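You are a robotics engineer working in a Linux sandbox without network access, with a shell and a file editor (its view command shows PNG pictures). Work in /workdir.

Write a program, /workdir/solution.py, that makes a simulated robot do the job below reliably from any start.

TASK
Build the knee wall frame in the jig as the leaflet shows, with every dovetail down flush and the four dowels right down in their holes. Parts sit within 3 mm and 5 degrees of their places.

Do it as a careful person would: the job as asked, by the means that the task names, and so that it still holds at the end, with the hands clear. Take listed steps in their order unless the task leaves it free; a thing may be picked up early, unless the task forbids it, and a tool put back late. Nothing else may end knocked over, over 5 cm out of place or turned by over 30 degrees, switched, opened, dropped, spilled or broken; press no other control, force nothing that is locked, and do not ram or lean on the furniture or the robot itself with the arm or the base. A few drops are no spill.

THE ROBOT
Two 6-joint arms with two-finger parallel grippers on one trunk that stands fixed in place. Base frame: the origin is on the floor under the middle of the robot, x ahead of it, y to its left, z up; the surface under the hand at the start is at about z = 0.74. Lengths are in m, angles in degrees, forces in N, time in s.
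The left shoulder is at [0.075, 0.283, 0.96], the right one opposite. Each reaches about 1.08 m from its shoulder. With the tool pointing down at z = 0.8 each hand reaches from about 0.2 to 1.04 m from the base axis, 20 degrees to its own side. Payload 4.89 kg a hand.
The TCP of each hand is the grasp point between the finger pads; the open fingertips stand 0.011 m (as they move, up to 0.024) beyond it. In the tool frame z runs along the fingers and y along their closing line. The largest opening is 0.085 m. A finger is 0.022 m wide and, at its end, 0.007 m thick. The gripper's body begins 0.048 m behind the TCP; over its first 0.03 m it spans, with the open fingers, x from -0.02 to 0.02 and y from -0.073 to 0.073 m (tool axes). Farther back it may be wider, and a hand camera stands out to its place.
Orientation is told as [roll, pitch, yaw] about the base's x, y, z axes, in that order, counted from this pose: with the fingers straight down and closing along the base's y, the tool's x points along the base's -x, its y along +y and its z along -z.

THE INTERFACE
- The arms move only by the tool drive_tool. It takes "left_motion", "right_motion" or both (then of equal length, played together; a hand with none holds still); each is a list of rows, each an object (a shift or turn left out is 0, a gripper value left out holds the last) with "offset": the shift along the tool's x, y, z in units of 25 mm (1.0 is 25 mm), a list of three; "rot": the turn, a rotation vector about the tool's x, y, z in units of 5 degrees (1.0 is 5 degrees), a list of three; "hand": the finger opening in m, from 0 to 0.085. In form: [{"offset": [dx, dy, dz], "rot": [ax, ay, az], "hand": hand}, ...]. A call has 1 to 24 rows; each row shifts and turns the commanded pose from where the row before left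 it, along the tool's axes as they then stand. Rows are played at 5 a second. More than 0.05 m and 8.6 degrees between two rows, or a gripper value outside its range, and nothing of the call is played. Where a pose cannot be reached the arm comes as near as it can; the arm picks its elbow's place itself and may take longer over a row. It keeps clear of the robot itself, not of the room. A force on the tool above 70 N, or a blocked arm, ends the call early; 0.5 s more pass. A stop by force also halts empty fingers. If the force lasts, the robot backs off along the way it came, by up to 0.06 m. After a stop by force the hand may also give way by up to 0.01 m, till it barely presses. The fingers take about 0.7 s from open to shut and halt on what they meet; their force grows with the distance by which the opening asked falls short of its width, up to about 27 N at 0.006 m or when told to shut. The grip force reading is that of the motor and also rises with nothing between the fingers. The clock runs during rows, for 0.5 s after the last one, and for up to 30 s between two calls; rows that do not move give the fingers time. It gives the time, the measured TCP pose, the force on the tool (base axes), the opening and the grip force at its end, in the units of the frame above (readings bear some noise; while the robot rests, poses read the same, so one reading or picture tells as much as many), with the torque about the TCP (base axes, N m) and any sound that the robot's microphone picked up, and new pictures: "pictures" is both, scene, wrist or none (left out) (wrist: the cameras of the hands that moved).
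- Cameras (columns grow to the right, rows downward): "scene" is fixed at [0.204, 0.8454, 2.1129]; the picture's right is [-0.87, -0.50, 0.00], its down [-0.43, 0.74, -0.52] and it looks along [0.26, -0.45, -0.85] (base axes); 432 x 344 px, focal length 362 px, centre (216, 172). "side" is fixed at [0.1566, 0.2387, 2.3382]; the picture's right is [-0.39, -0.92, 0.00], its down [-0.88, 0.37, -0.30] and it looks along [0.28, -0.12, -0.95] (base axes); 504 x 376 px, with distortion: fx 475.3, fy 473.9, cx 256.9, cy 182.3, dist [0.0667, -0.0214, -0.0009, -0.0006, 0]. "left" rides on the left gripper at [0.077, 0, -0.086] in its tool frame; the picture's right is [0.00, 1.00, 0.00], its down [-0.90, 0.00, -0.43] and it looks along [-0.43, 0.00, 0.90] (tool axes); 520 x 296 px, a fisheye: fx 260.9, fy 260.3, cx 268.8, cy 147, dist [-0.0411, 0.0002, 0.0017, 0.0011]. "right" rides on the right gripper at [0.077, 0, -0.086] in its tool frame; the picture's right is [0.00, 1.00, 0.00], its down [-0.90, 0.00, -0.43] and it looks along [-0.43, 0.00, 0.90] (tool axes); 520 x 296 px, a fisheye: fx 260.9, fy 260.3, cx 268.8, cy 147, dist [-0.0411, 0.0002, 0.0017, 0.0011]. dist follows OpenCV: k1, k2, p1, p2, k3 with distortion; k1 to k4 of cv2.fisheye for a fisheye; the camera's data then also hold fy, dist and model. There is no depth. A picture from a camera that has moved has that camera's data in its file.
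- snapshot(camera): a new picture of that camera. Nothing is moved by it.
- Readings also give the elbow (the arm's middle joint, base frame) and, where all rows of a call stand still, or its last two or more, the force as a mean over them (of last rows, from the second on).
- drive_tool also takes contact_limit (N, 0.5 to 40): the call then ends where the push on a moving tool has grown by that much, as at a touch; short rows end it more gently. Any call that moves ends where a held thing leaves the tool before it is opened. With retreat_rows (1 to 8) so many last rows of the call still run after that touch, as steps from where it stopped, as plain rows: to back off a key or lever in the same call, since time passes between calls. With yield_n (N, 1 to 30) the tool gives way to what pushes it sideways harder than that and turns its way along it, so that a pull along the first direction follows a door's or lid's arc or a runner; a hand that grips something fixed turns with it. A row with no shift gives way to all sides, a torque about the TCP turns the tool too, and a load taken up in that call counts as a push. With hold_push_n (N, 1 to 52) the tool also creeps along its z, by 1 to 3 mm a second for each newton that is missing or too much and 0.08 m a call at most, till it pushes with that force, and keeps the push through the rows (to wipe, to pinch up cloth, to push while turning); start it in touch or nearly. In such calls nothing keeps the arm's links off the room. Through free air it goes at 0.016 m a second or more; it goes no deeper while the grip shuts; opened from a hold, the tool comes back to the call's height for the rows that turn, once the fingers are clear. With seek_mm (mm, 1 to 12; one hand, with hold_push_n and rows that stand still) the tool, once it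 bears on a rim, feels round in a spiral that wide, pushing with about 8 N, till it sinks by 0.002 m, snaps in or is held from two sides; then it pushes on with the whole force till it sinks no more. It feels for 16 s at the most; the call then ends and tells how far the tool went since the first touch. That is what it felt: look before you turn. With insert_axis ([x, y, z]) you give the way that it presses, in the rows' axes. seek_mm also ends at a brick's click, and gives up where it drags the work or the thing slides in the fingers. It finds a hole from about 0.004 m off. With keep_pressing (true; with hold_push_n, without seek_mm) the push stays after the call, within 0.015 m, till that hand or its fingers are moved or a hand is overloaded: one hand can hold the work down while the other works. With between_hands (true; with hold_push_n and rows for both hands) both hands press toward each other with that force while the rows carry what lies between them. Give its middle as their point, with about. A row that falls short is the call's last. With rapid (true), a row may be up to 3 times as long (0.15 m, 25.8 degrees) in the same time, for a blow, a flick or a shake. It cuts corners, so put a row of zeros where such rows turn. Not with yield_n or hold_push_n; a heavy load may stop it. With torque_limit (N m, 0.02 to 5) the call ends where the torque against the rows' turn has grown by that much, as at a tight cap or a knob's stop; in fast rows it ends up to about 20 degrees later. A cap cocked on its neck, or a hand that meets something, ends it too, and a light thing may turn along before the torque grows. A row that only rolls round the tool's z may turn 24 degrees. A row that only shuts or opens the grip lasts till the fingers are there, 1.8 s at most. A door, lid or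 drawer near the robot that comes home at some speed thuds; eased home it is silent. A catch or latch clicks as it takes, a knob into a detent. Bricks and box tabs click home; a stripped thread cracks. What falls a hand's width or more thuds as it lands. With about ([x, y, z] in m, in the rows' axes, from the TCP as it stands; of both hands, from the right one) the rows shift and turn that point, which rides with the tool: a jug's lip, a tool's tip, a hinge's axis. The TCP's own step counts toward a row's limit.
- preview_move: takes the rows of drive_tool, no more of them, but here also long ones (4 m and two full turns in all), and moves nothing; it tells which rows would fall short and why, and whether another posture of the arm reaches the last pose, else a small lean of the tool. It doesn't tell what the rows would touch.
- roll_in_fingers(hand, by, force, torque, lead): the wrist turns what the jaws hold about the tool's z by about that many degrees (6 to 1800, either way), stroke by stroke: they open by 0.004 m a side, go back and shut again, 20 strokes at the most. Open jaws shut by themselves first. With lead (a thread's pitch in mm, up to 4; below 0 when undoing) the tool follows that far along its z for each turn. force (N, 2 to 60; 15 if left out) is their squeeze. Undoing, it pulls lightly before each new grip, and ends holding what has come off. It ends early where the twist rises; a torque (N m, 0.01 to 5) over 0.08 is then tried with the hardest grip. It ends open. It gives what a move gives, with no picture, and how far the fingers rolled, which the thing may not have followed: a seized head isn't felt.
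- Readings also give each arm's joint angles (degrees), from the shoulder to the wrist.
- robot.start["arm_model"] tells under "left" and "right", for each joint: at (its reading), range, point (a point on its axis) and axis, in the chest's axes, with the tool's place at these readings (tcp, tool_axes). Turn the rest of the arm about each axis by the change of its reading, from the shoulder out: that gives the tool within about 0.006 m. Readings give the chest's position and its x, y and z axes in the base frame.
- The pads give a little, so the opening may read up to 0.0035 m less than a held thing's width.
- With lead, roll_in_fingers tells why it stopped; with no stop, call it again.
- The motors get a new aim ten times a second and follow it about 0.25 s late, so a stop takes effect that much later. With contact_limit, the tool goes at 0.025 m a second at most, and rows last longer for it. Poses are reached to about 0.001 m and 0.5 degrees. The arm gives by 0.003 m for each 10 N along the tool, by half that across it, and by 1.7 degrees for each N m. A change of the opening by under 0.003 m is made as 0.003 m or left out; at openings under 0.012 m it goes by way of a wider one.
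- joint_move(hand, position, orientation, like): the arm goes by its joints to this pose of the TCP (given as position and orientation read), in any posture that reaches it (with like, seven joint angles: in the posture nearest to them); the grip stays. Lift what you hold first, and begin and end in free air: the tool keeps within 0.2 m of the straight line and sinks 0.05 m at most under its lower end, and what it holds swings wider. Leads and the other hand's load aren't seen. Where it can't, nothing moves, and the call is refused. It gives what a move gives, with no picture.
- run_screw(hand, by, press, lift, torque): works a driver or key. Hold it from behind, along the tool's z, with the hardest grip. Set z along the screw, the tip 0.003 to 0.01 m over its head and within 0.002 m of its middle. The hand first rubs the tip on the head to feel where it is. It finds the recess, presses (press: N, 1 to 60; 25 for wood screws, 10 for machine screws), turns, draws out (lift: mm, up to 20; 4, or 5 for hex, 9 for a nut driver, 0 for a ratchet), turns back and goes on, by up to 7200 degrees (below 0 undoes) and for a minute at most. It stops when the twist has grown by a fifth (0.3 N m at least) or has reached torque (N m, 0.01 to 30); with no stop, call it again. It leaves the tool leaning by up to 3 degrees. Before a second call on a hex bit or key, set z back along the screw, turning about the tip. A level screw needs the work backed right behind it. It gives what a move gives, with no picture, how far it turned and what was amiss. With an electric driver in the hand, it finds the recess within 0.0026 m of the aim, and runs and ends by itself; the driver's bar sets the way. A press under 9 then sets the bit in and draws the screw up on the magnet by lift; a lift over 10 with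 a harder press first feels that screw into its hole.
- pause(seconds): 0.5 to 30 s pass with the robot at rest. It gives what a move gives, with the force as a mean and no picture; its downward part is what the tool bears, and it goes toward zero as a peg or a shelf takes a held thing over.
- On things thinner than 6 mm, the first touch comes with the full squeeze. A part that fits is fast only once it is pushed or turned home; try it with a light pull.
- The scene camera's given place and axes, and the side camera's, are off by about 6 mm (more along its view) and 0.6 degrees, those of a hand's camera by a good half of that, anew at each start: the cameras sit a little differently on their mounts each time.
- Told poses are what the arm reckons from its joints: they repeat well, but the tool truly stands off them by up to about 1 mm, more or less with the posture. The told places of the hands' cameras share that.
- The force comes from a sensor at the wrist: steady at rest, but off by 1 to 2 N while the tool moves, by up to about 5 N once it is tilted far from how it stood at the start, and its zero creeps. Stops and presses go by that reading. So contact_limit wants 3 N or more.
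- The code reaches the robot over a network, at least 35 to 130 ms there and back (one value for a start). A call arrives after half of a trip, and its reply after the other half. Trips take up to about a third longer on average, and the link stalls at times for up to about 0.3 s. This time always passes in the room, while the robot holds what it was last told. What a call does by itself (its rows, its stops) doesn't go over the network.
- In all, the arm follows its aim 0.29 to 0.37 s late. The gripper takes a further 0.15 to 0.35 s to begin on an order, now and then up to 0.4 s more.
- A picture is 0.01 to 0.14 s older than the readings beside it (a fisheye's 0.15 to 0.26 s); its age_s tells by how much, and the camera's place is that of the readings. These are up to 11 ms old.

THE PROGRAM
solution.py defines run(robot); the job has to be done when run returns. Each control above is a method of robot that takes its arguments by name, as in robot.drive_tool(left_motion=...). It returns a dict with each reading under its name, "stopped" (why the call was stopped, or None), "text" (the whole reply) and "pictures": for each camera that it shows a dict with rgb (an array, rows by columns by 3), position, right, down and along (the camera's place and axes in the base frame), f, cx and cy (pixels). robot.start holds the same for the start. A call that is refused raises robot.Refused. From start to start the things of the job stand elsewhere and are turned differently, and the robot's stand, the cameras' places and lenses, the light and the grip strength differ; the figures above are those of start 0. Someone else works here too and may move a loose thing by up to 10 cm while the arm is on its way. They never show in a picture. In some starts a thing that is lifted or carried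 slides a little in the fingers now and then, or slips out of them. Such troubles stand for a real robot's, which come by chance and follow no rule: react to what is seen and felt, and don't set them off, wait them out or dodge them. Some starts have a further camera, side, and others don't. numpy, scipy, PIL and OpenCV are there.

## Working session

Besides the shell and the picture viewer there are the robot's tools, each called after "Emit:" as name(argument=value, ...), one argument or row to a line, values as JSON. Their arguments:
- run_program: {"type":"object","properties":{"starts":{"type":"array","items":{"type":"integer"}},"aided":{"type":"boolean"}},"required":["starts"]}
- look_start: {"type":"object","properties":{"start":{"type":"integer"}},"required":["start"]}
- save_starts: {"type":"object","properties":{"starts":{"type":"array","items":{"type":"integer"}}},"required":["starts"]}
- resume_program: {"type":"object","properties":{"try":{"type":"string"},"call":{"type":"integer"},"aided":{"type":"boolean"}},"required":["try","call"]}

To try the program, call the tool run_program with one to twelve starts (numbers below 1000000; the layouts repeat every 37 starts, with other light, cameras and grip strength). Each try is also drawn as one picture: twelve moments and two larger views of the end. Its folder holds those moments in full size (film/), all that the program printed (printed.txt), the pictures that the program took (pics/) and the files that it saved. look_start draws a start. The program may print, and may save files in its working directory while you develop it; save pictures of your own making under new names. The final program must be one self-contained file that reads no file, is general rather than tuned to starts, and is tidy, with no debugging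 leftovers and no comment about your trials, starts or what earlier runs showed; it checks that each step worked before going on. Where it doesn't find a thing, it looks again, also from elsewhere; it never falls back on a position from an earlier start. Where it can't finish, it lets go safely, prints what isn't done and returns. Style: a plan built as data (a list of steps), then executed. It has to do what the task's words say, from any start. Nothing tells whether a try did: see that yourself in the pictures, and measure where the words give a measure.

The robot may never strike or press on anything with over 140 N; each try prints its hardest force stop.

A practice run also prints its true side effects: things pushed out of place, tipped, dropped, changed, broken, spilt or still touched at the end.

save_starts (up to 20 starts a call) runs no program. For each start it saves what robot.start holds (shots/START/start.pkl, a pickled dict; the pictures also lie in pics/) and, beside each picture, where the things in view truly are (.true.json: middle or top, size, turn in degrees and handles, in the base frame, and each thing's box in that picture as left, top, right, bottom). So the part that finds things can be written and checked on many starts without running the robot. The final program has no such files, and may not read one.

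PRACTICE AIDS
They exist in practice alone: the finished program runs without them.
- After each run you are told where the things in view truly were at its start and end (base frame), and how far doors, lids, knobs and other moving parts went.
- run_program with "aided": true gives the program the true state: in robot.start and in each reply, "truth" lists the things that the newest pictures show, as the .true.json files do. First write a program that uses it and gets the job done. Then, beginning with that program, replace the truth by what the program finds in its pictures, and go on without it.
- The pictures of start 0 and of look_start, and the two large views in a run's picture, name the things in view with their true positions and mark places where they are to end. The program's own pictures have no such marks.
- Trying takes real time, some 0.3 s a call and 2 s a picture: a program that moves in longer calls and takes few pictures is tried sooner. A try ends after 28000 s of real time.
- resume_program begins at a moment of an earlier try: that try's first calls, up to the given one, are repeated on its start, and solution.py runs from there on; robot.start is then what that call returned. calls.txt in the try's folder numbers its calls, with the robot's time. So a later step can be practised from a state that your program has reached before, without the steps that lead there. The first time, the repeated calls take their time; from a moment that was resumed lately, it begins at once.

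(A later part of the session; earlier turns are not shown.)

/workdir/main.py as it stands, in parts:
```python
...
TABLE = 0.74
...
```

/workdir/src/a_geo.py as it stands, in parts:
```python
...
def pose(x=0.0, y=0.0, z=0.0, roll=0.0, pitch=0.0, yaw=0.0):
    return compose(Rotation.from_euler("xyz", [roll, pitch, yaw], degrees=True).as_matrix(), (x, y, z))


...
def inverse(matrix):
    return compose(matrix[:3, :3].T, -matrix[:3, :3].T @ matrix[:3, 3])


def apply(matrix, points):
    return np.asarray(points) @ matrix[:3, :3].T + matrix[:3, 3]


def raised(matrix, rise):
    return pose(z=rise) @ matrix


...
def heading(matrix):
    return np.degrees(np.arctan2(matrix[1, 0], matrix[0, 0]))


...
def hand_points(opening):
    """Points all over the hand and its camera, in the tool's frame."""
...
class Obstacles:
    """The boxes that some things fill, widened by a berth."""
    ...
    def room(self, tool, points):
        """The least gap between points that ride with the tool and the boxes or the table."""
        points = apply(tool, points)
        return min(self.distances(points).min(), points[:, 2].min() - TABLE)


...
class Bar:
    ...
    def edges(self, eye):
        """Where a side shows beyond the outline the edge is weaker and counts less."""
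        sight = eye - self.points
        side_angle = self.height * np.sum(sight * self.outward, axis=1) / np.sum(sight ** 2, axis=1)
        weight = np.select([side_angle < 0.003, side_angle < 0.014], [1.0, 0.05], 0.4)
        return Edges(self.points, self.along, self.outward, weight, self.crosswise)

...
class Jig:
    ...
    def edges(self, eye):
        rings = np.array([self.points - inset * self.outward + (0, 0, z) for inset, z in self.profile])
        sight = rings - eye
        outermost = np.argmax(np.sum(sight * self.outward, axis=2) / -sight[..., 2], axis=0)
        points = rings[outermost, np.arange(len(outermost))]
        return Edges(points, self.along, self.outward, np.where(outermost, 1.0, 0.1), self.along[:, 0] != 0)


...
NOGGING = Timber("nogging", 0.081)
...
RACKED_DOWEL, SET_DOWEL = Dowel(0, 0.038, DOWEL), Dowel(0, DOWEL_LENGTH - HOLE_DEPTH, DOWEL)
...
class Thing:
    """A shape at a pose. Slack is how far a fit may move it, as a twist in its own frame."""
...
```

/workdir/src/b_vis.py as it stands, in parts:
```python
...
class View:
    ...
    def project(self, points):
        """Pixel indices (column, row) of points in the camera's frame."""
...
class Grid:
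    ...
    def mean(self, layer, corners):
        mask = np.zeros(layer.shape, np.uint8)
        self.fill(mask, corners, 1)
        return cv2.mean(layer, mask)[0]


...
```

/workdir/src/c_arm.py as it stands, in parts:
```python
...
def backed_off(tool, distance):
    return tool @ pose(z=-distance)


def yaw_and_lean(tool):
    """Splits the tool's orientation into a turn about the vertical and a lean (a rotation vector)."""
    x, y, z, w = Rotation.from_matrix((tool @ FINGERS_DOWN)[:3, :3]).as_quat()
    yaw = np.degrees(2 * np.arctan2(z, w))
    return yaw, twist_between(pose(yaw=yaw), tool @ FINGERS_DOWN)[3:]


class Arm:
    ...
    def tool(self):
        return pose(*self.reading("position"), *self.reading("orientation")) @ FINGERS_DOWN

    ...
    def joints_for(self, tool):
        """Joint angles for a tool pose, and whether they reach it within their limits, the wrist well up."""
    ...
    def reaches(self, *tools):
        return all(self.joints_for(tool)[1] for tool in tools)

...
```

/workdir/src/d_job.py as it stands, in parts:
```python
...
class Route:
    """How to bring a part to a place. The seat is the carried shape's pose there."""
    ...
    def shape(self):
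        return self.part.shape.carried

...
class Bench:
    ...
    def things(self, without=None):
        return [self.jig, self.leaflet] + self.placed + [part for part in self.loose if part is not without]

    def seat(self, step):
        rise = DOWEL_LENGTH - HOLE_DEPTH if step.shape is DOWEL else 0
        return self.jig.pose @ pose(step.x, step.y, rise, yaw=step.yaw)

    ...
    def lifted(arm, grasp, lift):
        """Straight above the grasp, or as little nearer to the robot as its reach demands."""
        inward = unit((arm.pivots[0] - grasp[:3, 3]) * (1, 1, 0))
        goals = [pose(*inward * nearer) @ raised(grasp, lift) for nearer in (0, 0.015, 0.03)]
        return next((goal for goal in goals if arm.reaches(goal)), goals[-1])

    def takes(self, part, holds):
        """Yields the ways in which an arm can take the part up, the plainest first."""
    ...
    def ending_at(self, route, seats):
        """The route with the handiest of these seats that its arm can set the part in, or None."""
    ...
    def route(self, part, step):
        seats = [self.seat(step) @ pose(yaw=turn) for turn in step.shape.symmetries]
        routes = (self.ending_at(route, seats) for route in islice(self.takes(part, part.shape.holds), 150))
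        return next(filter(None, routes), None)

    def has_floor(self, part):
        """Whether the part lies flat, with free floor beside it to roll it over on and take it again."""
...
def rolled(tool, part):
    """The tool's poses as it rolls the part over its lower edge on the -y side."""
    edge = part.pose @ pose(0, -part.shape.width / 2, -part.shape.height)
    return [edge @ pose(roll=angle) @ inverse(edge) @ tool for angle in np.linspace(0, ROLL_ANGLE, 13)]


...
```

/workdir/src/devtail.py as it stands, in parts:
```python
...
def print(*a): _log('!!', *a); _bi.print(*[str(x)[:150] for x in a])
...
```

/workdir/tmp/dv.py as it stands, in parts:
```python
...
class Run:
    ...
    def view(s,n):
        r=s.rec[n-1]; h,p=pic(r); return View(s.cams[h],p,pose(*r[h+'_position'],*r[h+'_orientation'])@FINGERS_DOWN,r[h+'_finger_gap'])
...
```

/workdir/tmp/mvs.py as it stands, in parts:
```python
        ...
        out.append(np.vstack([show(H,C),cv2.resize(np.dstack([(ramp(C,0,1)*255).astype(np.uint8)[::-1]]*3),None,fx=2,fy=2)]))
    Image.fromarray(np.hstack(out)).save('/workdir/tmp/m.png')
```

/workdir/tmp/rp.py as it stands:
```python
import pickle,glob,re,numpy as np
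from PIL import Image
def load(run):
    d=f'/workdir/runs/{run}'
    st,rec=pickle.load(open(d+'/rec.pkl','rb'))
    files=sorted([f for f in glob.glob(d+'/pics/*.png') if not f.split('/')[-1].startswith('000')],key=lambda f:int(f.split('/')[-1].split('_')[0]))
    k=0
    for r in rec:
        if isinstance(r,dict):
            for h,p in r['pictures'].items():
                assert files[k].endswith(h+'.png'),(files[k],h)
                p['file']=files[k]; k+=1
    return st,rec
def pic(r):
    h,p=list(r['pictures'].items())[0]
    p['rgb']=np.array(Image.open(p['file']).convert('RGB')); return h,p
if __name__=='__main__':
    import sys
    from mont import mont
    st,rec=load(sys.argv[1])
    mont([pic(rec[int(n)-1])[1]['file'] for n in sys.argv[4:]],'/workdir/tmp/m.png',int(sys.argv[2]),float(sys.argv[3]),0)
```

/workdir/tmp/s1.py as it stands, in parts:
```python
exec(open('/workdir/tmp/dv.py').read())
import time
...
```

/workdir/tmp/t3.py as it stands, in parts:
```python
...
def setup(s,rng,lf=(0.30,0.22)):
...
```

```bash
# ---------------------------------------------------------------- searching the table''','''

def find_held(view, shape, grip):
    """The part between the pads: where it was, else slid down, else tipped. None if it cannot be made out."""
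    slack = (0.0002, 0.0005, 0.003, 0.3, 0.3, 0.3) if shape is DOWEL else (0.003, 0.0005, 0.003, 0.3, 3, 0.3)
    last = view.tool @ grip
    searches = [lambda: [last], lambda: [raised(last, -drop) for drop in np.arange(0.003, 0.018, 0.0005)]]
    if shape is not DOWEL:
        searches.append(lambda: tipped_poses(view.tool, grip))
    found = []
    for poses, handicap in zip(searches, (0, 0.05, 0.3)):
        held = Thing(shape, last, slack)
        scan([view], held, poses(), 0.0012, held=True)
        fit([view], [held], (6, 4, 3, 2, 2), held=True)
        found.append((np.mean(held.support) - handicap, held))
        if min(held.support) > 0.7:
            break
    held = max(found, key=lambda entry: entry[0])[1]
    return held if min(held.support) > 0.4 else None


def find_hole(view, seat):
    """The dowel's seat, moved onto the hole that is seen there."""
    hole = Thing(HOLE, raised(seat, HOLE_DEPTH - DOWEL_LENGTH), (0.003, 0.003) + (1e-5,) * 4)
    fit([view], [hole], (5, 3, 2, 2))
    return raised(hole.pose, DOWEL_LENGTH - HOLE_DEPTH) if min(hole.support) > 0.6 else seat


# ---------------------------------------------------------------- searching the table''')
rep('''def find_timbers(views, grid, top, wanted, known=()):
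    """Upright timbers of the wanted shapes with their tops at this height, other than known ones."""
    layer = agreed(evidence(views, grid.at(top), woodiness))
    for thing in known:
        grid.fill(layer, footprint(thing, 0.002), 0)
    timbers = []
''','''def find_timbers(views, grid, wanted):
    """Timbers of the wanted shapes that stand upright on the table."""
    top, timbers = TABLE + HEIGHT, []
    layer = agreed(evidence(views, grid.at(top), woodiness))
''')
rep("def find_racked_dowels(views, grid, known=()):","def find_racked_dowels(views, grid, known):")
rep('''def find_lying_dowels''','''def levelled(views, thing):
    """The thing laid exactly flat, if it lies on the table or the board."""
    level = level_under(thing)
    if level is not None:
        thing = Thing(thing.shape, pose(*thing.pose[:2, 3], level + thing.shape.height, yaw=heading(thing.pose)))
        fit(views, [thing], (3, 2, 2))
    return thing


def find_lying_dowels''')
open('/workdir/src/b_vis.py','w').write(s)
s=open('/workdir/src/devtail.py').read()
a=s.index("def _q(n)"); b=s.index("def print(")
s=s[:a]+'''def _q(n): _quiet[0] += n
def _n(t): return t.shape.name[:5] + ('' if not isinstance(t.shape, Toppled) else '/side' if t.shape.width > 0.05 else '/down') + ('/lying' if t.shape is LYING_DOWEL else '')
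def _stock(s): _log('   stock', '; '.join(_n(t) + _p(t.pose) + _f(t.support, 1, 2) for t in s.bench.loose))
_wrap(Builder, 'survey', lambda s, *a: _q(1), lambda s, r, *a: (_q(-1), _stock(s)))
_seen = []
def _insp(s, r, site):
    _q(-1); _log('   found', '; '.join(_n(t) + _p(t.pose) + _f(t.support, 1, 2) for t in s.bench.loose if t not in _seen), 'unknown', _f(r), 'missing', [k.name for k in s.missing().elements()])
    T = {(t['name'][:10], tuple(t['centre']), t['yaw'], t['tilt']) for R in _REC[-14:] if isinstance(R, dict) for t in R.get('truth', []) if np.linalg.norm(np.subtract(t['centre'], site)[:2]) < 0.3 and (t['tilt'] > 1 or not 0.77 < t['centre'][2] < 0.81)}
    if T: _log('   truth', T)
def _insp0(s, site): _q(1); _seen[:] = s.bench.loose; _log('   SITE', _f(site))
_wrap(Builder, 'inspect', _insp0, _insp)
_wrap(Builder, 'set_part', lambda s, st: _log('==', st))
_wrap(Builder, 'roll_over', lambda s, st: _log('   ROLL'))
_wrap(Builder, 'grasp', lambda s, r: _log('   route', _n(r.part), r.arm.name, 'cost', round(r.cost), 'open', round(r.hold.opening, 3), 'grip', _p(r.hold.grip), 'grasp', _p(r.grasp @ FINGERS_DOWN), 'seat', _p(r.seat) if r.seat is not None else ''))
'''+s[b:]
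open('/workdir/src/devtail.py','w').write(s)
E
./mk.sh
cat > tmp/t3.py <<'E'
import sys,pickle,time
sys.path.insert(0,'/workdir/tmp')
exec(open('/workdir/main.py').read())
from lay import truth
class R: pass
NM={s.name.split()[-1] if s is NOGGING else s.name:s for s in (PLATE, END_STUD, JAMB_STUD, HATCH_RAIL, NOGGING, JACK_STUD)}
def setup(s,rng,lf=(0.30,0.22)):
    r=R(); r.start=pickle.load(open(f'/workdir/shots/{s}/start.pkl','rb')); b=Builder(r,build_plan()); T=truth(s); B=b.bench
    d=min([t['centre'] for t in T if 'dowel' in t['name']],key=lambda c:c[1]); B.jig=Thing(JIG,pose(d[0]-0.27,d[1]+0.198,FRAME_TOP))
    B.leaflet=Thing(LEAFLET, B.jig.pose@pose(*lf,TABLE-FRAME_TOP))
    for t in T:
        if 'dowel' in t['name']: B.loose.append(Thing(RACKED_DOWEL,pose(*t['centre'][:2],0.81)))
        else: B.loose.append(Thing([v for k,v in NM.items() if k in t['name']][0],pose(*t['centre'][:2],0.803,yaw=t['yaw']+180*rng.integers(2))))
    covered = np.vstack([apply(B.jig.pose, JIG.points)] + [footprint(part) for part in B.loose])
    B.bounds = covered[:, :2].min(axis=0), covered[:, :2].max(axis=0)
    return b,B
if __name__=='__main__':
  rng=np.random.default_rng(int(sys.argv[1]))
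  for s in range(int(sys.argv[2]),37,int(sys.argv[3])):
    b,B=setup(s,rng,(0.26,0.20) if len(sys.argv)>4 else (0.30,0.22)); out=[]; t0=time.time()
    while b.todo:
        st=b.todo[0]
        ro=b.choose(st,[p for p in B.loose if p.shape.kind is st.shape])
        if ro:
            B.loose.remove(ro.part); yaw,lean=yaw_and_lean(ro.grasp)
            if ro.hold.cost>10 or ro.cost>500: out.append(f'{st.shape.name[:4]}:{ro.arm.name[0]} c{ro.hold.cost:.0f} l{lean[0]:.0f},{lean[1]:.0f}'+(' TWIN' if ro.cost>500 else ''))
        else: out.append('FAIL '+str(st))
        B.placed.append(Thing(st.shape,B.seat(st))); b.todo.pop(0)
    print(s,round(time.time()-t0),'|'.join(out))
E
export OMP_NUM_THREADS=1; (python3 tmp/t3.py 0 0 2 > tmp/o0.txt 2>&1 & python3 tmp/t3.py 0 1 2 > tmp/o1.txt 2>&1; wait); sort -n tmp/o0.txt tmp/o1.txt
```

```text
1643 main.py
0 13 
1 2 
2 20 dowe:r c20 l0,-20
3 16 dowe:r c20 l0,-20
4 6 
5 23 dowe:r c30 l-0,30
6 18 nogg:r c102 l0,50|dowe:r c20 l0,-20
7 13 
8 17 
9 4 
10 13 wall:r c25 l0,-0
11 7 end :l c25 l0,-0
12 13 end :l c25 l0,-0
13 20 dowe:r c20 l0,-20
14 12 nogg:r c128 l17,-20
15 26 jack:l c60 l-10,-0|dowe:r c30 l-0,30
16 8 wall:l c25 l0,-0
17 5 end :r c25 l0,-0
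18 6 FAIL dowel at (-0.188, +0.161) in the jig
19 25 end :r c25 l0,-0|dowe:r c30 l-0,30
20 16 
21 20 nogg:r c20 l0,-20|dowe:r c20 l0,-20
22 18 nogg:r c40 l0,40
23 13 
24 3 
25 16 
26 12 
27 10 
28 16 
29 17 nogg:r c20 l0,-20
30 17 
31 7 FAIL dowel at (-0.188, +0.161) in the jig
32 9 
33 2 
34 11 
35 5 wall:r c25 l0,-0
36 5 end :r c25 l0,-0|nogg:r c30 l-0,30
```

```bash
cd /workdir && cat > tmp/t4.py <<'E'
exec(open('/workdir/tmp/t3.py').read().split("if __name__")[0])
for s in (18,31,14,6):
    b,B=setup(s,np.random.default_rng(0))
    print(s,B.jig.pose[:2,3])
    if s in(18,31):
        parts=[max([p for p in B.loose if p.shape is RACKED_DOWEL],key=lambda p:p.pose[1,3])]; sts=b.todo[12:]
        B.placed=[Thing(st.shape,B.seat(st)) for st in b.todo[:12]]
    else:
        parts=[max([p for p in B.loose if p.shape is NOGGING],key=lambda p:p.pose[0,3])]; sts=b.todo[6:8]
        B.placed=[Thing(st.shape,B.seat(st)) for st in b.todo[:6]]
    B.loose=parts; p=parts[0]; print(p.pose[:3,3],heading(p.pose))
    t0=time.time(); T=list(B.takes(p,p.shape.holds)); print(len(T),time.time()-t0,[(r.arm.name[0],round(r.hold.cost),round(heading(r.grasp))) for r in T[:14]])
    for st in sts: r=B.route(p,st); print(st,r and (r.arm.name,r.hold.cost))
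E
python3 tmp/t4.py
```

```text
18 [0.625 0.15 ]
[0.895 0.042 0.81 ] 0.0
73 3.071951150894165 [('l', 10, 180), ('l', 10, 160), ('l', 10, -160), ('l', 10, 140), ('l', 10, 120), ('l', 10, 100), ('l', 10, -80), ('l', 10, -60), ('l', 10, -40), ('l', 10, 20), ('l', 10, 0), ('l', 20, 180), ('l', 20, 160), ('r', 20, 180)]
dowel at (-0.188, -0.161) in the jig ('left', 10)
dowel at (+0.188, -0.161) in the jig ('left', 10)
dowel at (+0.188, +0.161) in the jig ('left', 10)
dowel at (-0.188, +0.161) in the jig ('left', 10)
31 [0.625 0.1  ]
[ 0.895 -0.008  0.81 ] 0.0
79 3.1500627994537354 [('r', 10, 180), ('l', 10, 180), ('r', 10, -160), ('l', 10, 160), ('r', 10, 160), ('r', 10, -140), ('l', 10, 140), ('r', 10, -120), ('l', 10, 120), ('r', 10, 60), ('l', 10, -60), ('r', 10, 40), ('l', 10, -40), ('r', 10, -20)]
dowel at (-0.188, -0.161) in the jig ('right', 10)
dowel at (+0.188, -0.161) in the jig ('right', 10)
dowel at (+0.188, +0.161) in the jig ('left', 10)
dowel at (-0.188, +0.161) in the jig ('right', 10)
14 [0.625 0.1  ]
[ 1.028 -0.164  0.803] -49.00000000000002
5 2.139036178588867 [('r', 128, 131), ('r', 128, -49), ('r', 138, -49), ('r', 148, -49), ('r', 158, -49)]
nogging at (+0.000, -0.161) in the jig ('right', 128)
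nogging at (+0.000, +0.161) in the jig ('right', 128)
6 [ 0.675 -0.05 ]
[ 1.096 -0.267  0.803] -136.0
11 1.3105289936065674 [('r', 62, 44), ('r', 75, 44), ('r', 87, 44), ('r', 100, 44), ('r', 102, 44), ('r', 110, 44), ('r', 115, 44), ('r', 148, 44), ('r', 158, 44), ('r', 182, 44), ('r', 195, 44)]
nogging at (+0.000, -0.161) in the jig ('right', 102.0)
nogging at (+0.000, +0.161) in the jig ('right', 102.0)
```

```bash
cd /workdir && sed -i "s/^    for t in T:\$/    B.loose+=[Thing(RACKED_DOWEL,pose(d[0],d[1]+0.045*k,0.81)) for k in range(4)]\n    for t in T:/; s/if 'dowel' in t\['name'\]: B.loose.append.*/if 'dowel' in t['name']: pass/" tmp/t3.py && cat > tmp/t4.py <<'E'
exec(open('/workdir/tmp/t3.py').read().split("if __name__")[0])
for s in (14,6):
    b,B=setup(s,np.random.default_rng(0))
    p=max([p for p in B.loose if p.shape is NOGGING],key=lambda p:p.pose[0,3]); B.loose=[q for q in B.loose if q is p or q.shape is RACKED_DOWEL]; arm=b.arms[0]
    B.placed=[Thing(st.shape,B.seat(st)) for st in b.todo[:6]]
    O=Obstacles(B.things(p))
    for h in p.shape.holds:
        if h.margin==0.003 and abs(h.tool[0,3])<1e-6 and h.cost<115:
            g=p.pose@h.tool; st=np.linalg.norm(g[:3, 3] - 0.249 * g[:3, 2] - arm.pivots[0])
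            LOWEST_WRIST=0.8; r0=arm.reaches(g); LOWEST_WRIST=0.86
            if r0: print(s,h.cost,np.round(yaw_and_lean(g)[1]),round(st,3),'room',round(O.room(g,hand_points(h.opening)),4),[arm.reaches(x) for x in (g,raised(g,.02),B.lifted(arm,g,0.097),backed_off(g,0.14))],[bool(B.ending_at(Route(0,arm,p,h),[B.seat(t),B.seat(t)@pose(yaw=180)])) for t in b.todo[6:8]])
E
python3 tmp/t4.py
```

```text
6 110 [ 7. 50. -0.] 0.873 room 0.0327 [True, True, True, True] [True, True]
```

Emit:
run_program(
  starts=[7,8,11,14],
  aided=true,
)

```text
start 7: the program ran to its end; ended at 1095 s after 389 calls; force stops 0; side effects: none; picture: runs/010_start7/film.png
truly, at the start (base frame, m): wall plate middle [0.565, 0.345, 0.772], turned -180.0 degrees; wall plate middle [0.577, -0.249, 0.772], turned 1.0 degrees; end stud middle [0.522, 0.51, 0.772], turned 0.0 degrees; end stud middle [0.551, -0.334, 0.772], turned 178.0 degrees; jamb stud middle [0.535, 0.446, 0.772], turned -1.0 degrees; jamb stud middle [0.521, -0.413, 0.772], turned 2.0 degrees; hatch rail middle [0.439, 0.622, 0.772], turned 28.0 degrees; hatch rail middle [0.577, -0.542, 0.772], turned -11.0 degrees; dovetailed nogging middle [0.612, 0.645, 0.771], turned -134.0 degrees; dovetailed nogging middle [0.849, -0.459, 0.771], turned -158.0 degrees; jack stud middle [0.848, 0.595, 0.771], turned -36.0 degrees; jack stud middle [0.413, -0.524, 0.771], turned -121.0 degrees; locating dowel middle [0.845, -0.013, 0.777], turned -90.0 degrees; locating dowel middle [0.845, -0.058, 0.777], turned -90.0 degrees; locating dowel middle [0.845, -0.103, 0.777], turned -90.0 degrees; locating dowel middle [0.845, -0.148, 0.777], turned -90.0 degrees
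truly, at the end (base frame, m): wall plate middle [0.394, 0.05, 0.784], turned -90.0 degrees; wall plate middle [0.756, 0.049, 0.784], turned 90.0 degrees; end stud middle [0.574, 0.271, 0.784], turned 0.0 degrees; end stud middle [0.574, -0.172, 0.784], turned 180.0 degrees; jamb stud middle [0.575, 0.151, 0.784], turned 0.0 degrees; jamb stud middle [0.575, -0.052, 0.784], turned 180.0 degrees; hatch rail middle [0.663, 0.05, 0.784], turned 90.0 degrees; hatch rail middle [0.487, 0.05, 0.784], turned -90.0 degrees; dovetailed nogging middle [0.575, 0.211, 0.783], turned 90.0 degrees; dovetailed nogging middle [0.575, -0.111, 0.783], turned 90.0 degrees; jack stud middle [0.794, 0.456, 0.759], turned 6.0 degrees; jack stud middle [0.413, -0.524, 0.771], turned -121.0 degrees; locating dowel middle [0.845, -0.013, 0.777], turned -90.0 degrees; locating dowel middle [0.845, -0.058, 0.777], turned -90.0 degrees; locating dowel middle [0.845, -0.103, 0.777], turned -90.0 degrees; locating dowel middle [0.845, -0.148, 0.777], turned -90.0 degrees
Setback: the left arm was stopped: stopped in row 13 (left hand): the held thing left the tool; the commanded pose is now the measured one.
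Setback: there is no way to take the jack stud from where it lies.
Setback: there is no way to take the jack stud from where it lies.
Setback: there is no way to take the jack stud from where it lies.
Setback: there is no way to take the jack stud from where it lies.
Setback: there is no way to take the jack stud from where it lies.
Setback: there is no way to take the jack stud from where it lies.
Setback: there is no way to take the jack stud from where it lies.
Setback: there is no way to take the jack stud from where it lies.
Setback: there is no way to take the jack stud from where it lies.
Not done: jack stud at (+0.135, +0.000) in the jig.
Not done: jack stud at (-0.135, +0.000) in the jig.
Not done: dowel at (-0.188, -0.161) in the jig.
Not done: dowel at (+0.188, -0.161) in the jig.
Not done: dowel at (+0.188, +0.161) in the jig.
Not done: dowel at (-0.188, +0.161) in the jig.

start 8: the program ran to its end; ended at 963 s after 323 calls; force stops 0; side effects: none; picture: runs/010_start8/film.png
truly, at the start (base frame, m): wall plate middle [0.633, 0.36, 0.772], turned -179.0 degrees; wall plate middle [0.761, -0.26, 0.772], turned 0.0 degrees; end stud middle [0.565, 0.538, 0.772], turned 7.0 degrees; end stud middle [0.592, -0.341, 0.772], turned 2.0 degrees; jamb stud middle [0.604, 0.458, 0.772], turned 0.0 degrees; jamb stud middle [0.642, -0.41, 0.772], turned -2.0 degrees; hatch rail middle [0.481, 0.656, 0.772], turned 20.0 degrees; hatch rail middle [0.737, -0.544, 0.772], turned 155.0 degrees; dovetailed nogging middle [0.736, 0.668, 0.771], turned -30.0 degrees; dovetailed nogging middle [0.976, -0.354, 0.771], turned -13.0 degrees; jack stud middle [0.872, 0.509, 0.771], turned -178.0 degrees; jack stud middle [0.486, -0.517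, 0.771], turned 1.0 degrees; locating dowel middle [0.895, -0.013, 0.777], turned -90.0 degrees; locating dowel middle [0.895, -0.058, 0.777], turned -90.0 degrees; locating dowel middle [0.895, -0.103, 0.777], turned -90.0 degrees; locating dowel middle [0.895, -0.148, 0.777], turned -90.0 degrees
truly, at the end (base frame, m): wall plate middle [0.444, 0.05, 0.784], turned -90.0 degrees; wall plate middle [0.806, 0.051, 0.784], turned 90.0 degrees; end stud middle [0.624, 0.271, 0.784], turned 0.0 degrees; end stud middle [0.625, -0.171, 0.784], turned -180.0 degrees; jamb stud middle [0.625, 0.151, 0.784], turned 0.0 degrees; jamb stud middle [0.625, -0.051, 0.784], turned -180.0 degrees; hatch rail middle [0.481, 0.656, 0.772], turned 20.0 degrees; hatch rail middle [0.737, -0.544, 0.772], turned 155.0 degrees; dovetailed nogging middle [0.736, 0.668, 0.771], turned -30.0 degrees; dovetailed nogging middle [0.672, -0.333, 0.759], turned -84.0 degrees; jack stud middle [0.872, 0.509, 0.771], turned -178.0 degrees; jack stud middle [0.486, -0.517, 0.771], turned 1.0 degrees; locating dowel middle [0.895, -0.013, 0.777], turned -90.0 degrees; locating dowel middle [0.895, -0.103, 0.777], turned -90.0 degrees; locating dowel middle [0.895, -0.148, 0.777], turned -90.0 degrees
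Setback: the right arm was stopped: stopped in row 14 (right hand): the held thing left the tool; the commanded pose is now the measured one.
Setback: there is no way to take the nogging from where it lies.
Setback: there is no way to take the nogging from where it lies.
Setback: there is no way to take the nogging from where it lies.
Setback: there is no way to take the nogging from where it lies.
Setback: there is no way to take the nogging from where it lies.
Setback: there is no way to take the nogging from where it lies.
Setback: there is no way to take the nogging from where it lies.
Setback: there is no way to take the nogging from where it lies.
Setback: there is no way to take the nogging from where it lies.
Not done: nogging at (+0.000, -0.161) in the jig.
Not done: nogging at (+0.000, +0.161) in the jig.
Not done: hatch rail at (+0.088, +0.000) in the jig.
Not done: hatch rail at (-0.088, +0.000) in the jig.
Not done: jack stud at (+0.135, +0.000) in the jig.
Not done: jack stud at (-0.135, +0.000) in the jig.
Not done: dowel at (-0.188, -0.161) in the jig.
Not done: dowel at (+0.188, -0.161) in the jig.
Not done: dowel at (+0.188, +0.161) in the jig.
Not done: dowel at (-0.188, +0.161) in the jig.

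start 11: the program ran to its end; ended at 529 s after 224 calls; force stops 0; side effects: none; picture: runs/010_start11/film.png
truly, at the start (base frame, m): wall plate middle [0.57, 0.318, 0.772], turned 179.0 degrees; wall plate middle [0.512, -0.308, 0.772], turned -2.0 degrees; end stud middle [0.48, 0.47, 0.772], turned 0.0 degrees; end stud middle [0.449, -0.376, 0.772], turned -2.0 degrees; jamb stud middle [0.515, 0.409, 0.772], turned -2.0 degrees; jamb stud middle [0.518, -0.473, 0.772], turned 0.0 degrees; hatch rail middle [0.376, 0.584, 0.772], turned 36.0 degrees; hatch rail middle [0.633, -0.58, 0.772], turned 23.0 degrees; dovetailed nogging middle [0.583, 0.564, 0.771], turned 176.0 degrees; dovetailed nogging middle [0.735, -0.41, 0.771], turned -8.0 degrees; jack stud middle [0.751, 0.465, 0.771], turned -113.0 degrees; jack stud middle [0.387, -0.565, 0.771], turned 144.0 degrees; locating dowel middle [0.795, -0.063, 0.777], turned -90.0 degrees; locating dowel middle [0.795, -0.108, 0.777], turned -90.0 degrees; locating dowel middle [0.795, -0.153, 0.777], turned -90.0 degrees; locating dowel middle [0.795, -0.198, 0.777], turned -90.0 degrees
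truly, at the end (base frame, m): wall plate middle [0.706, 0.001, 0.784], turned 90.0 degrees; wall plate middle [0.511, -0.345, 0.759], turned -3.0 degrees; end stud middle [0.48, 0.47, 0.772], turned 0.0 degrees; end stud middle [0.448, -0.396, 0.772], turned -2.0 degrees; jamb stud middle [0.515, 0.409, 0.772], turned -2.0 degrees; jamb stud middle [0.518, -0.473, 0.772], turned 0.0 degrees; hatch rail middle [0.376, 0.584, 0.772], turned 36.0 degrees; hatch rail middle [0.633, -0.58, 0.772], turned 23.0 degrees; dovetailed nogging middle [0.583, 0.564, 0.771], turned 176.0 degrees; dovetailed nogging middle [0.735, -0.411, 0.771], turned -7.0 degrees; jack stud middle [0.751, 0.465, 0.771], turned -113.0 degrees; jack stud middle [0.387, -0.565, 0.771], turned 144.0 degrees; locating dowel middle [0.795, -0.063, 0.777], turned -90.0 degrees; locating dowel middle [0.795, -0.108, 0.777], turned -90.0 degrees; locating dowel middle [0.795, -0.153, 0.777], turned -90.0 degrees; locating dowel middle [0.795, -0.198, 0.777], turned -90.0 degrees
Setback: the right arm was stopped: stopped in row 5 (right hand): the held thing left the tool; the commanded pose is now the measured one.
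Setback: there is no way to take the wall plate from where it lies.
Setback: there is no way to take the wall plate from where it lies.
Setback: there is no way to take the wall plate from where it lies.
Setback: there is no way to take the wall plate from where it lies.
Setback: there is no way to take the wall plate from where it lies.
Setback: there is no way to take the wall plate from where it lies.
Setback: there is no way to take the wall plate from where it lies.
Setback: there is no way to take the wall plate from where it lies.
Setback: there is no way to take the wall plate from where it lies.
Not done: wall plate at (-0.181, +0.000) in the jig.
Not done: end stud at (+0.000, -0.221) in the jig.
Not done: end stud at (+0.000, +0.221) in the jig.
Not done: jamb stud at (+0.000, -0.101) in the jig.
Not done: jamb stud at (+0.000, +0.101) in the jig.
Not done: nogging at (+0.000, -0.161) in the jig.
Not done: nogging at (+0.000, +0.161) in the jig.
Not done: hatch rail at (+0.088, +0.000) in the jig.
Not done: hatch rail at (-0.088, +0.000) in the jig.
Not done: jack stud at (+0.135, +0.000) in the jig.
Not done: jack stud at (-0.135, +0.000) in the jig.
Not done: dowel at (-0.188, -0.161) in the jig.
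Not done: dowel at (+0.188, -0.161) in the jig.
Not done: dowel at (+0.188, +0.161) in the jig.
Not done: dowel at (-0.188, +0.161) in the jig.

start 14: the program ran to its end; ended at 1268 s after 594 calls; force stops 0; side effects: none; picture: runs/010_start14/film.png
truly, at the start (base frame, m): wall plate middle [0.656, 0.407, 0.772], turned -2.0 degrees; wall plate middle [0.631, -0.192, 0.772], turned -1.0 degrees; end stud middle [0.592, 0.575, 0.772], turned 1.0 degrees; end stud middle [0.573, -0.273, 0.772], turned -6.0 degrees; jamb stud middle [0.625, 0.492, 0.772], turned -3.0 degrees; jamb stud middle [0.688, -0.362, 0.772], turned 3.0 degrees; hatch rail middle [0.5, 0.643, 0.772], turned 0.0 degrees; hatch rail middle [0.783, -0.467, 0.772], turned 155.0 degrees; dovetailed nogging middle [0.588, 0.715, 0.771], turned -15.0 degrees; dovetailed nogging middle [1.028, -0.164, 0.771], turned 131.0 degrees; jack stud middle [0.768, 0.673, 0.771], turned -109.0 degrees; jack stud middle [0.5, -0.499, 0.771], turned 138.0 degrees; locating dowel middle [0.895, 0.037, 0.777], turned -90.0 degrees; locating dowel middle [0.895, -0.008, 0.777], turned -90.0 degrees; locating dowel middle [0.895, -0.053, 0.777], turned -90.0 degrees; locating dowel middle [0.895, -0.098, 0.777], turned -90.0 degrees
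truly, at the end (base frame, m): wall plate middle [0.806, 0.1, 0.784], turned 90.0 degrees; wall plate middle [0.444, 0.1, 0.784], turned -90.0 degrees; end stud middle [0.625, 0.321, 0.784], turned 0.0 degrees; end stud middle [0.625, -0.121, 0.784], turned -180.0 degrees; jamb stud middle [0.625, 0.201, 0.784], turned 0.0 degrees; jamb stud middle [0.625, -0.001, 0.784], turned -180.0 degrees; hatch rail middle [0.537, 0.099, 0.784], turned -90.0 degrees; hatch rail middle [0.713, 0.1, 0.784], turned 90.0 degrees; dovetailed nogging middle [0.625, 0.262, 0.783], turned -90.0 degrees; dovetailed nogging middle [0.625, -0.061, 0.783], turned 90.0 degrees; jack stud middle [0.76, 0.1, 0.783], turned -180.0 degrees; jack stud middle [0.49, 0.099, 0.783], turned 180.0 degrees; locating dowel middle [0.895, 0.037, 0.777], turned -90.0 degrees; locating dowel middle [0.895, -0.008, 0.777], turned -90.0 degrees; locating dowel middle [0.867, -0.089, 0.746], turned 0.0 degrees; locating dowel middle [0.436, -0.062, 0.807], turned -79.0 degrees
Setback: the dowel is not seen in its place.
Setback: the dowel did not go right down.
Setback: the dowel did not go right down.
Setback: the dowel did not go right down.
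Setback: there is no way to take the dowel to its hole.
Setback: there is no way to take the dowel to its hole.
Setback: there is no way to take the dowel to its hole.
Setback: there is no way to take the dowel to its hole.
Setback: there is no way to take the dowel to its hole.
Setback: there is no way to take the dowel to its hole.
Not done: dowel at (-0.188, -0.161) in the jig.
Not done: dowel at (+0.188, -0.161) in the jig.
Not done: dowel at (+0.188, +0.161) in the jig.
Not done: dowel at (-0.188, +0.161) in the jig.
```

```bash
cd /workdir && for s in 7 8 11; do grep -m2 -A1 "found" runs/010_start$s/log.txt | cut -c1-330 | head -2; done; awk '/== dowel/{c++} c>=1' runs/010_start14/log.txt | grep -v "^#[0-9]* pic\|^#[0-9]* [rl] .* 10[0-9][0-9]\.[0-9]\]" | cut -c1-250 | head -32
```

```text
   found jack /side[794.3 454.0 778.0][0.0 -0.0 5.7][0.97 0.88] unknown [520.2 41.4 817.6] missing []
   truth {('jack stud', (0.794, 0.456, 0.759), 6.0, 90)}
   found noggi/side[671.9 -332.4 778.0][0.0 0.0 96.3][0.99 0.92] unknown [645.3 112.3 849.1] missing []
   truth {('dovetailed', (0.672, -0.333, 0.759), -84.0, 90)}
   found wall /side[510.9 -344.9 778.0][0.0 0.0 177.2][0.86 0.98]; end s[447.7 -396.1 803.0][0.0 -0.0 178.3][0.99 1.00] unknown [] missing []
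   truth {('wall plate', (0.511, -0.345, 0.759), -3.0, 90)}
== dowel at (-0.188, -0.161) in the jig
   route dowel right cost 36 open 0.028 grip [-1.9 0.0 3.4][180.0 -10.0 180.0] grasp [892.0 -96.7 813.0][-0.0 -10.0 0.0] seat [436.7 -61.7 840.0][0.0 0.0 0.0]
#281 r t618 n12 [867.9 -96.6 951.2] [-0.1 -10.0 0.1] F[-0.3 -0.4 0.0] T[0.06 -0.05 -0.02] g27.6  
   fit  dowel moved [0.25 -0.23 -0.00 0.00 -0.00 -0.00] sup [0.95 0.98] [894.7 -96.9 810.0][0.0 -0.0 -0.0] 
#283 r t621 n6 [884.5 -97.4 857.1] [-0.1 -10.0 0.1] F[-0.4 -0.2 -0.1] T[0.03 -0.09 -0.02] g27.6  
#284 r t624 n10 [892.6 -96.6 813.4] [-0.1 -10.0 0.1] F[0.0 -1.0 0.8] T[0.14 0.00 0.01] g27.6 {'contact_limit': 8} 
#285 r t626 n2 [892.6 -96.6 813.5] [-0.1 -10.0 -0.4] F[-0.5 -0.6 0.8] T[0.11 -0.09 -0.01] g11.9  
#286 r t627 n5 [892.2 -96.3 843.5] [-0.1 -10.0 -0.4] F[-1.0 -0.7 -0.7] T[0.10 -0.17 -0.02] g11.9  
#287 r t629 n6 [892.9 -97.0 923.3] [-0.1 -10.0 -0.4] F[-0.7 -0.5 -0.6] T[0.07 -0.12 -0.02] g11.9  
#288 r t633 n16 [459.6 -64.1 922.8] [0.3 -9.9 0.1] F[0.2 -0.5 -0.2] T[0.11 -0.01 -0.03] g11.9  
   fit held dowel moved [-0.02 0.38 0.39 0.12 0.03 -0.00] sup [0.98 0.98] [461.9 -63.7 919.7][0.4 0.1 0.2] tool [-1.5 0.4 3.4][-179.9 -10.0 180.0]
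   fit  Hole moved [-0.71 0.96 -0.00 -0.00 0.00 -0.00] sup [0.99 0.99] [435.9 -60.7 815.0][0.0 0.0 0.0] 
#290 r t636 n4 [433.1 -60.4 892.0] [0.0 -10.3 0.1] F[-0.1 -0.6 -0.1] T[0.11 -0.03 -0.02] g11.9  
#291 r t637 n2 [433.1 -60.4 892.2] [0.0 -10.3 0.1] F[-0.4 -0.4 0.1] T[0.08 -0.08 -0.04] g11.9  
#292 r t638 n2 [434.9 -60.7 892.1] [0.0 -9.6 0.1] F[-0.2 -0.8 -0.3] T[0.12 -0.04 -0.01] g11.9  
#293 r t642 n19 [433.6 -61.1 843.4] [0.0 -9.6 0.1] F[0.0 -0.7 1.2] T[0.11 -0.10 0.00] g11.9 {'contact_limit': 9} stopped in row 19 (right hand): the force on the tool changed by as much as was asked; the commanded pose now lies on the row's line, as 
#294 r t644 n2 [433.6 -61.1 843.4] [0.0 -9.6 0.1] F[-0.1 -0.7 -0.1] T[0.08 -0.04 0.00] g28.3  
#295 r t646 n9 [409.9 -61.1 981.8] [0.0 -9.6 0.1] F[-0.1 -0.5 -0.5] T[0.10 -0.04 -0.01] g28.3  
#296 r t648 n3 [396.5 -60.2 929.9] [-0.1 -0.2 0.1] F[-0.2 -0.2 0.1] T[0.05 -0.05 -0.03] g85.1  
   fit  dowel moved [-0.19 -0.23 -1.01 -0.00 0.00 0.00] sup [0.87 0.77] [435.8 -60.9 847.0][0.0 0.0 0.0] 
#298 r t651 n3 [431.6 -60.9 920.5] [0.2 -9.8 0.1] F[-1.1 -0.9 -0.5] T[0.15 -0.20 0.01] g0.0  
#299 r t652 n3 [432.1 -61.5 880.9] [0.1 -9.9 0.1] F[-0.4 -1.3 -0.1] T[0.18 -0.07 0.00] g0.0  
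#300 r t653 n2 [431.1 -60.6 879.7] [-0.2 -10.2 -0.4] F[-0.4 -0.7 0.1] T[0.11 -0.06 0.01] g0.0  
#301 r t654 n2 [431.9 -60.1 880.9] [0.2 -9.8 0.1] F[-0.2 -0.5 0.5] T[0.09 -0.03 -0.02] g0.0  
#302 r t656 n8 [432.3 -61.2 863.7] [-0.2 -10.3 0.1] F[-0.7 -0.5 5.6] T[0.02 -0.06 -0.03] g0.0 {'contact_limit': 15} 
#303 r t658 n3 [432.0 -61.5 911.9] [-0.2 -10.2 0.1] F[-0.1 -0.5 -0.5] T[0.09 -0.05 -0.02] g0.0  
#304 r t659 n3 [429.2 -61.4 929.9] [-0.2 -10.2 0.1] F[-0.7 -0.9 -0.5] T[0.14 -0.12 0.00] g0.0  
#305 r t660 n3 [395.9 -60.6 930.4] [-0.1 -0.1 0.1] F[-0.1 -0.3 -0.5] T[0.06 -0.04 -0.01] g85.1  
   fit  dowel moved [0.05 -0.06 -1.36 0.00 0.00 -0.00] sup [0.92 0.77] [436.0 -60.8 846.6][0.0 0.0 0.0] 
!! Setback: the dowel is not seen in its place.
== dowel at (-0.188, -0.161) in the jig
   SITE [435.7 -61.1 840.3]
```

```bash
cd /workdir && cat > tmp/t4.py <<'E'
exec(open('/workdir/tmp/t3.py').read().split("if __name__")[0])
b,B=setup(8,np.random.default_rng(0))
B.placed=[Thing(st.shape,B.seat(st)) for st in b.todo[:6]]
p=Thing(NOGGING.on_side,pose(0.672,-0.40,0.778,yaw=0)); B.loose=[p]
print(B.has_floor(p),len(list(B.takes(p,p.shape.fingertip_holds))))
O=Obstacles(B.things(p),0.008)
for yaw in (0,45,90,135,180,270):
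  p.pose=pose(0.672,-0.45,0.778,yaw=yaw)
  for r in islice(B.takes(p,p.shape.fingertip_holds),2):
    T=rolled(r.grasp,p)[::4]; T+=[backed_off(T[-1],0.07)]; P=hand_points(0.063)
    q=apply(T[-2],P); print(yaw,r.arm.name,[round(O.room(t,P),4) for t in T],P[q[:,2].argmin()].round(4),[r.arm.reaches(t) for t in T],r.arm.joints_for(T[-2])[0].round())
E
python3 tmp/t4.py; python3 - <<'E'
exec(open('/workdir/tmp/dv.py').read())
r=Run('010_start14'); v=r.view(297); im=cv2.resize(v.rgb,None,fx=8,fy=8,interpolation=cv2.INTER_CUBIC)
out=[]
for z in (0.840,0.847):
    P=pose(0.4358,-0.0609,z); E=SET_DOWEL.edges(apply(inverse(P),v.pose[:3,3])); px=(v.project(apply(inverse(v.pose)@P,E.points))+0.5)*8
    i=im.copy()
    for x,y in px: cv2.circle(i,(int(x),int(y)),2,(0,0,255),-1)
    if not out: x0,y0=px.mean(0).astype(int)
    out.append(i[y0-200:y0+200,x0-150:x0+150])
Image.fromarray(np.hstack(out)).save('/workdir/tmp/m.png')
E
```

```text
True 4
0 right [np.float64(0.027), np.float64(0.0226), np.float64(0.0151), np.float64(0.0032), np.float64(0.0339)] [-0.012  -0.0455  0.0091] [True, True, True, False, True] [-38.  49.  84.  81.  45. -61.]
0 right [np.float64(0.027), np.float64(0.0226), np.float64(0.0151), np.float64(0.0032), np.float64(0.0339)] [-0.012  -0.0455  0.0091] [True, True, True, False, True] [-38.  49.  84.  81.  45. -61.]
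45 right [np.float64(0.027), np.float64(0.0226), np.float64(0.0151), np.float64(0.0032), np.float64(0.0339)] [-0.012  -0.0455  0.0091] [True, True, True, False, False] [-25.  72.  34.  44.  72. -81.]
45 right [np.float64(0.027), np.float64(0.0226), np.float64(0.0151), np.float64(0.0032), np.float64(0.0339)] [-0.012  -0.0455  0.0091] [True, True, True, False, False] [-25.  72.  34.  44.  72. -81.]
90 right [np.float64(0.027), np.float64(0.0226), np.float64(0.0151), np.float64(0.0032), np.float64(0.0339)] [-0.012  -0.0455  0.0091] [True, True, True, False, False] [ -11.   93.    3. -340.  100.  -95.]
90 right [np.float64(0.027), np.float64(0.0226), np.float64(0.0151), np.float64(0.0032), np.float64(0.0339)] [-0.012   0.0455  0.0091] [True, True, True, False, False] [ -11.  102.    3. -350.  100.   85.]
135 right [np.float64(0.027), np.float64(0.0226), np.float64(0.0151), np.float64(0.0032), np.float64(0.0259)] [0.012  0.0455 0.0091] [True, True, True, False, False] [  2.  68.  44.  55. 128.  68.]
135 right [np.float64(0.027), np.float64(0.0226), np.float64(0.0151), np.float64(0.0032), np.float64(0.0259)] [0.012  0.0455 0.0091] [True, True, True, False, False] [  2.  68.  44.  55. 128.  68.]
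180 right [np.float64(0.027), np.float64(0.0226), np.float64(0.0151), np.float64(0.0032), np.float64(0.0178)] [-0.012   0.0455  0.0091] [True, True, True, False, True] [ 10.  48.  95. 123. 152.  22.]
180 right [np.float64(0.027), np.float64(0.0226), np.float64(0.0151), np.float64(0.0032), np.float64(0.0178)] [-0.012   0.0455  0.0091] [True, True, True, False, True] [ 10.  48.  95. 123. 152.  22.]
270 right [np.float64(0.027), np.float64(0.0226), np.float64(0.0151), np.float64(0.0032), np.float64(0.0339)] [-0.012  -0.0455  0.0091] [True, True, True, False, False] [-29.  58. 137. 256.  65.  77.]
270 right [np.float64(0.027), np.float64(0.0226), np.float64(0.0151), np.float64(0.0032), np.float64(0.0339)] [-0.012   0.0455  0.0091] [True, True, True, False, False] [ -29.   58.  137.  256.   65. -103.]
```

View /workdir/tmp/m.png

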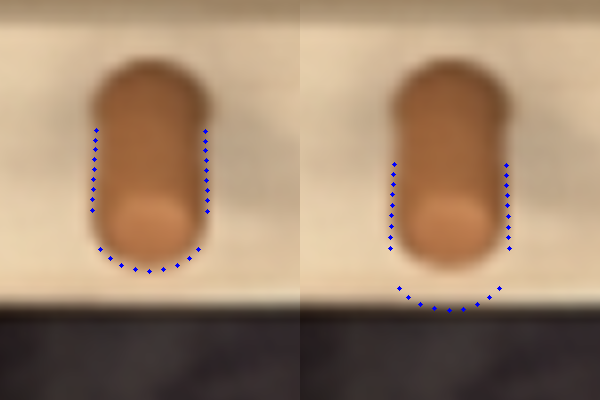

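```bash
cd /workdir && cat > tmp/t4.py <<'E'
exec(open('/workdir/tmp/t3.py').read().split("if __name__")[0].replace("exec(open('/workdir/main.py').read())","exec(open('/workdir/main.py').read().replace('        within = np.all','        self.pv=np.array(pivots)\\n        within = np.all'))"))
b,B=setup(8,np.random.default_rng(0))
B.placed=[Thing(st.shape,B.seat(st)) for st in b.todo[:6]]
p=Thing(NOGGING.on_side,pose(0.672,-0.40,0.778,yaw=0)); B.loose=[p]
a=b.arms[0]; print(a.pivots.round(3),a.rest_tool[:3,3].round(3),a.limits)
for yaw in range(-90,271,15):
    p.pose=pose(0.5,-0.45,0.778,yaw=yaw); g=p.pose@p.shape.fingertip_holds[0].tool
    T=rolled(g,p)[-1]; j,ok=a.joints_for(T); print(yaw,ok,j.round(),(a.pv[3:,2]-TABLE).round(3))
E
python3 tmp/t4.py
```

```text
[[ 0.06  -0.42   0.96 ]
 [ 0.044 -0.283  0.96 ]
 [ 0.139 -0.404  1.378]
 [ 0.517 -0.359  1.286]
 [ 0.502 -0.233  1.286]
 [ 0.602 -0.221  1.186]] [ 0.602 -0.221  1.044] [[-166.  166.]
 [ -91.  108.]
 [  18.  160.]
 [ -62.  269.]
 [-166.  166.]
 [-171.  171.]]
-90 False [-64. 102. 161. 306.  36.  48.] [0.087 0.087 0.11 ]
-75 False [-72.  83. 168. 257.  26.   6.] [0.144 0.144 0.11 ]
-60 False [-71.  36. 162. 177.  28. -23.] [0.189 0.189 0.11 ]
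-45 False [-66.  25. 148. 137.  33. -42.] [0.214 0.214 0.11 ]
-30 False [-61.  27. 135. 115.  40. -54.] [0.227 0.227 0.11 ]
-15 False [-55.  31. 123. 101.  47. -63.] [0.234 0.234 0.11 ]
0 False [-49.  36. 111.  89.  54. -69.] [0.238 0.238 0.11 ]
15 False [-43.  41. 100.  80.  62. -75.] [0.241 0.241 0.11 ]
30 False [-37.  45.  90.  73.  70. -80.] [0.243 0.243 0.11 ]
45 False [-31.  49.  82.  68.  77. -84.] [0.243 0.243 0.11 ]
60 False [-25.  52.  76.  64.  85. -88.] [0.244 0.244 0.11 ]
75 False [-19.  53.  73.  62.  94. -92.] [0.244 0.244 0.11 ]
90 False [-13.  53.  72.  62. 102. -96.] [0.244 0.244 0.11 ]
105 False [  -8.   52.   75.   65.  110. -100.] [0.243 0.243 0.11 ]
120 False [  -2.   50.   80.   70.  119. -105.] [0.241 0.241 0.11 ]
135 False [   3.   46.   88.   78.  127. -112.] [0.238 0.238 0.11 ]
150 False [   7.   42.   98.   89.  136. -120.] [0.232 0.232 0.11 ]
165 False [  11.   38.  109.  106.  144. -132.] [0.221 0.221 0.11 ]
180 False [  14.   36.  122.  132.  151. -151.] [0.198 0.198 0.11 ]
195 False [ 15.  40. 134. 174. 154. 180.] [0.154 0.154 0.11 ]
210 False [ 13.  51. 140. 221. 149. 146.] [0.103 0.103 0.11 ]
225 False [  7.  60. 145. 257. 135. 119.] [0.076 0.076 0.11 ]
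240 False [ -8.  72. 151. 285. 110. 100.] [0.066 0.066 0.11 ]
255 False [-35.  88. 156. 307.  72.  81.] [0.066 0.066 0.11 ]
270 False [-64. 102. 161. 306.  36.  48.] [0.087 0.087 0.11 ]
```

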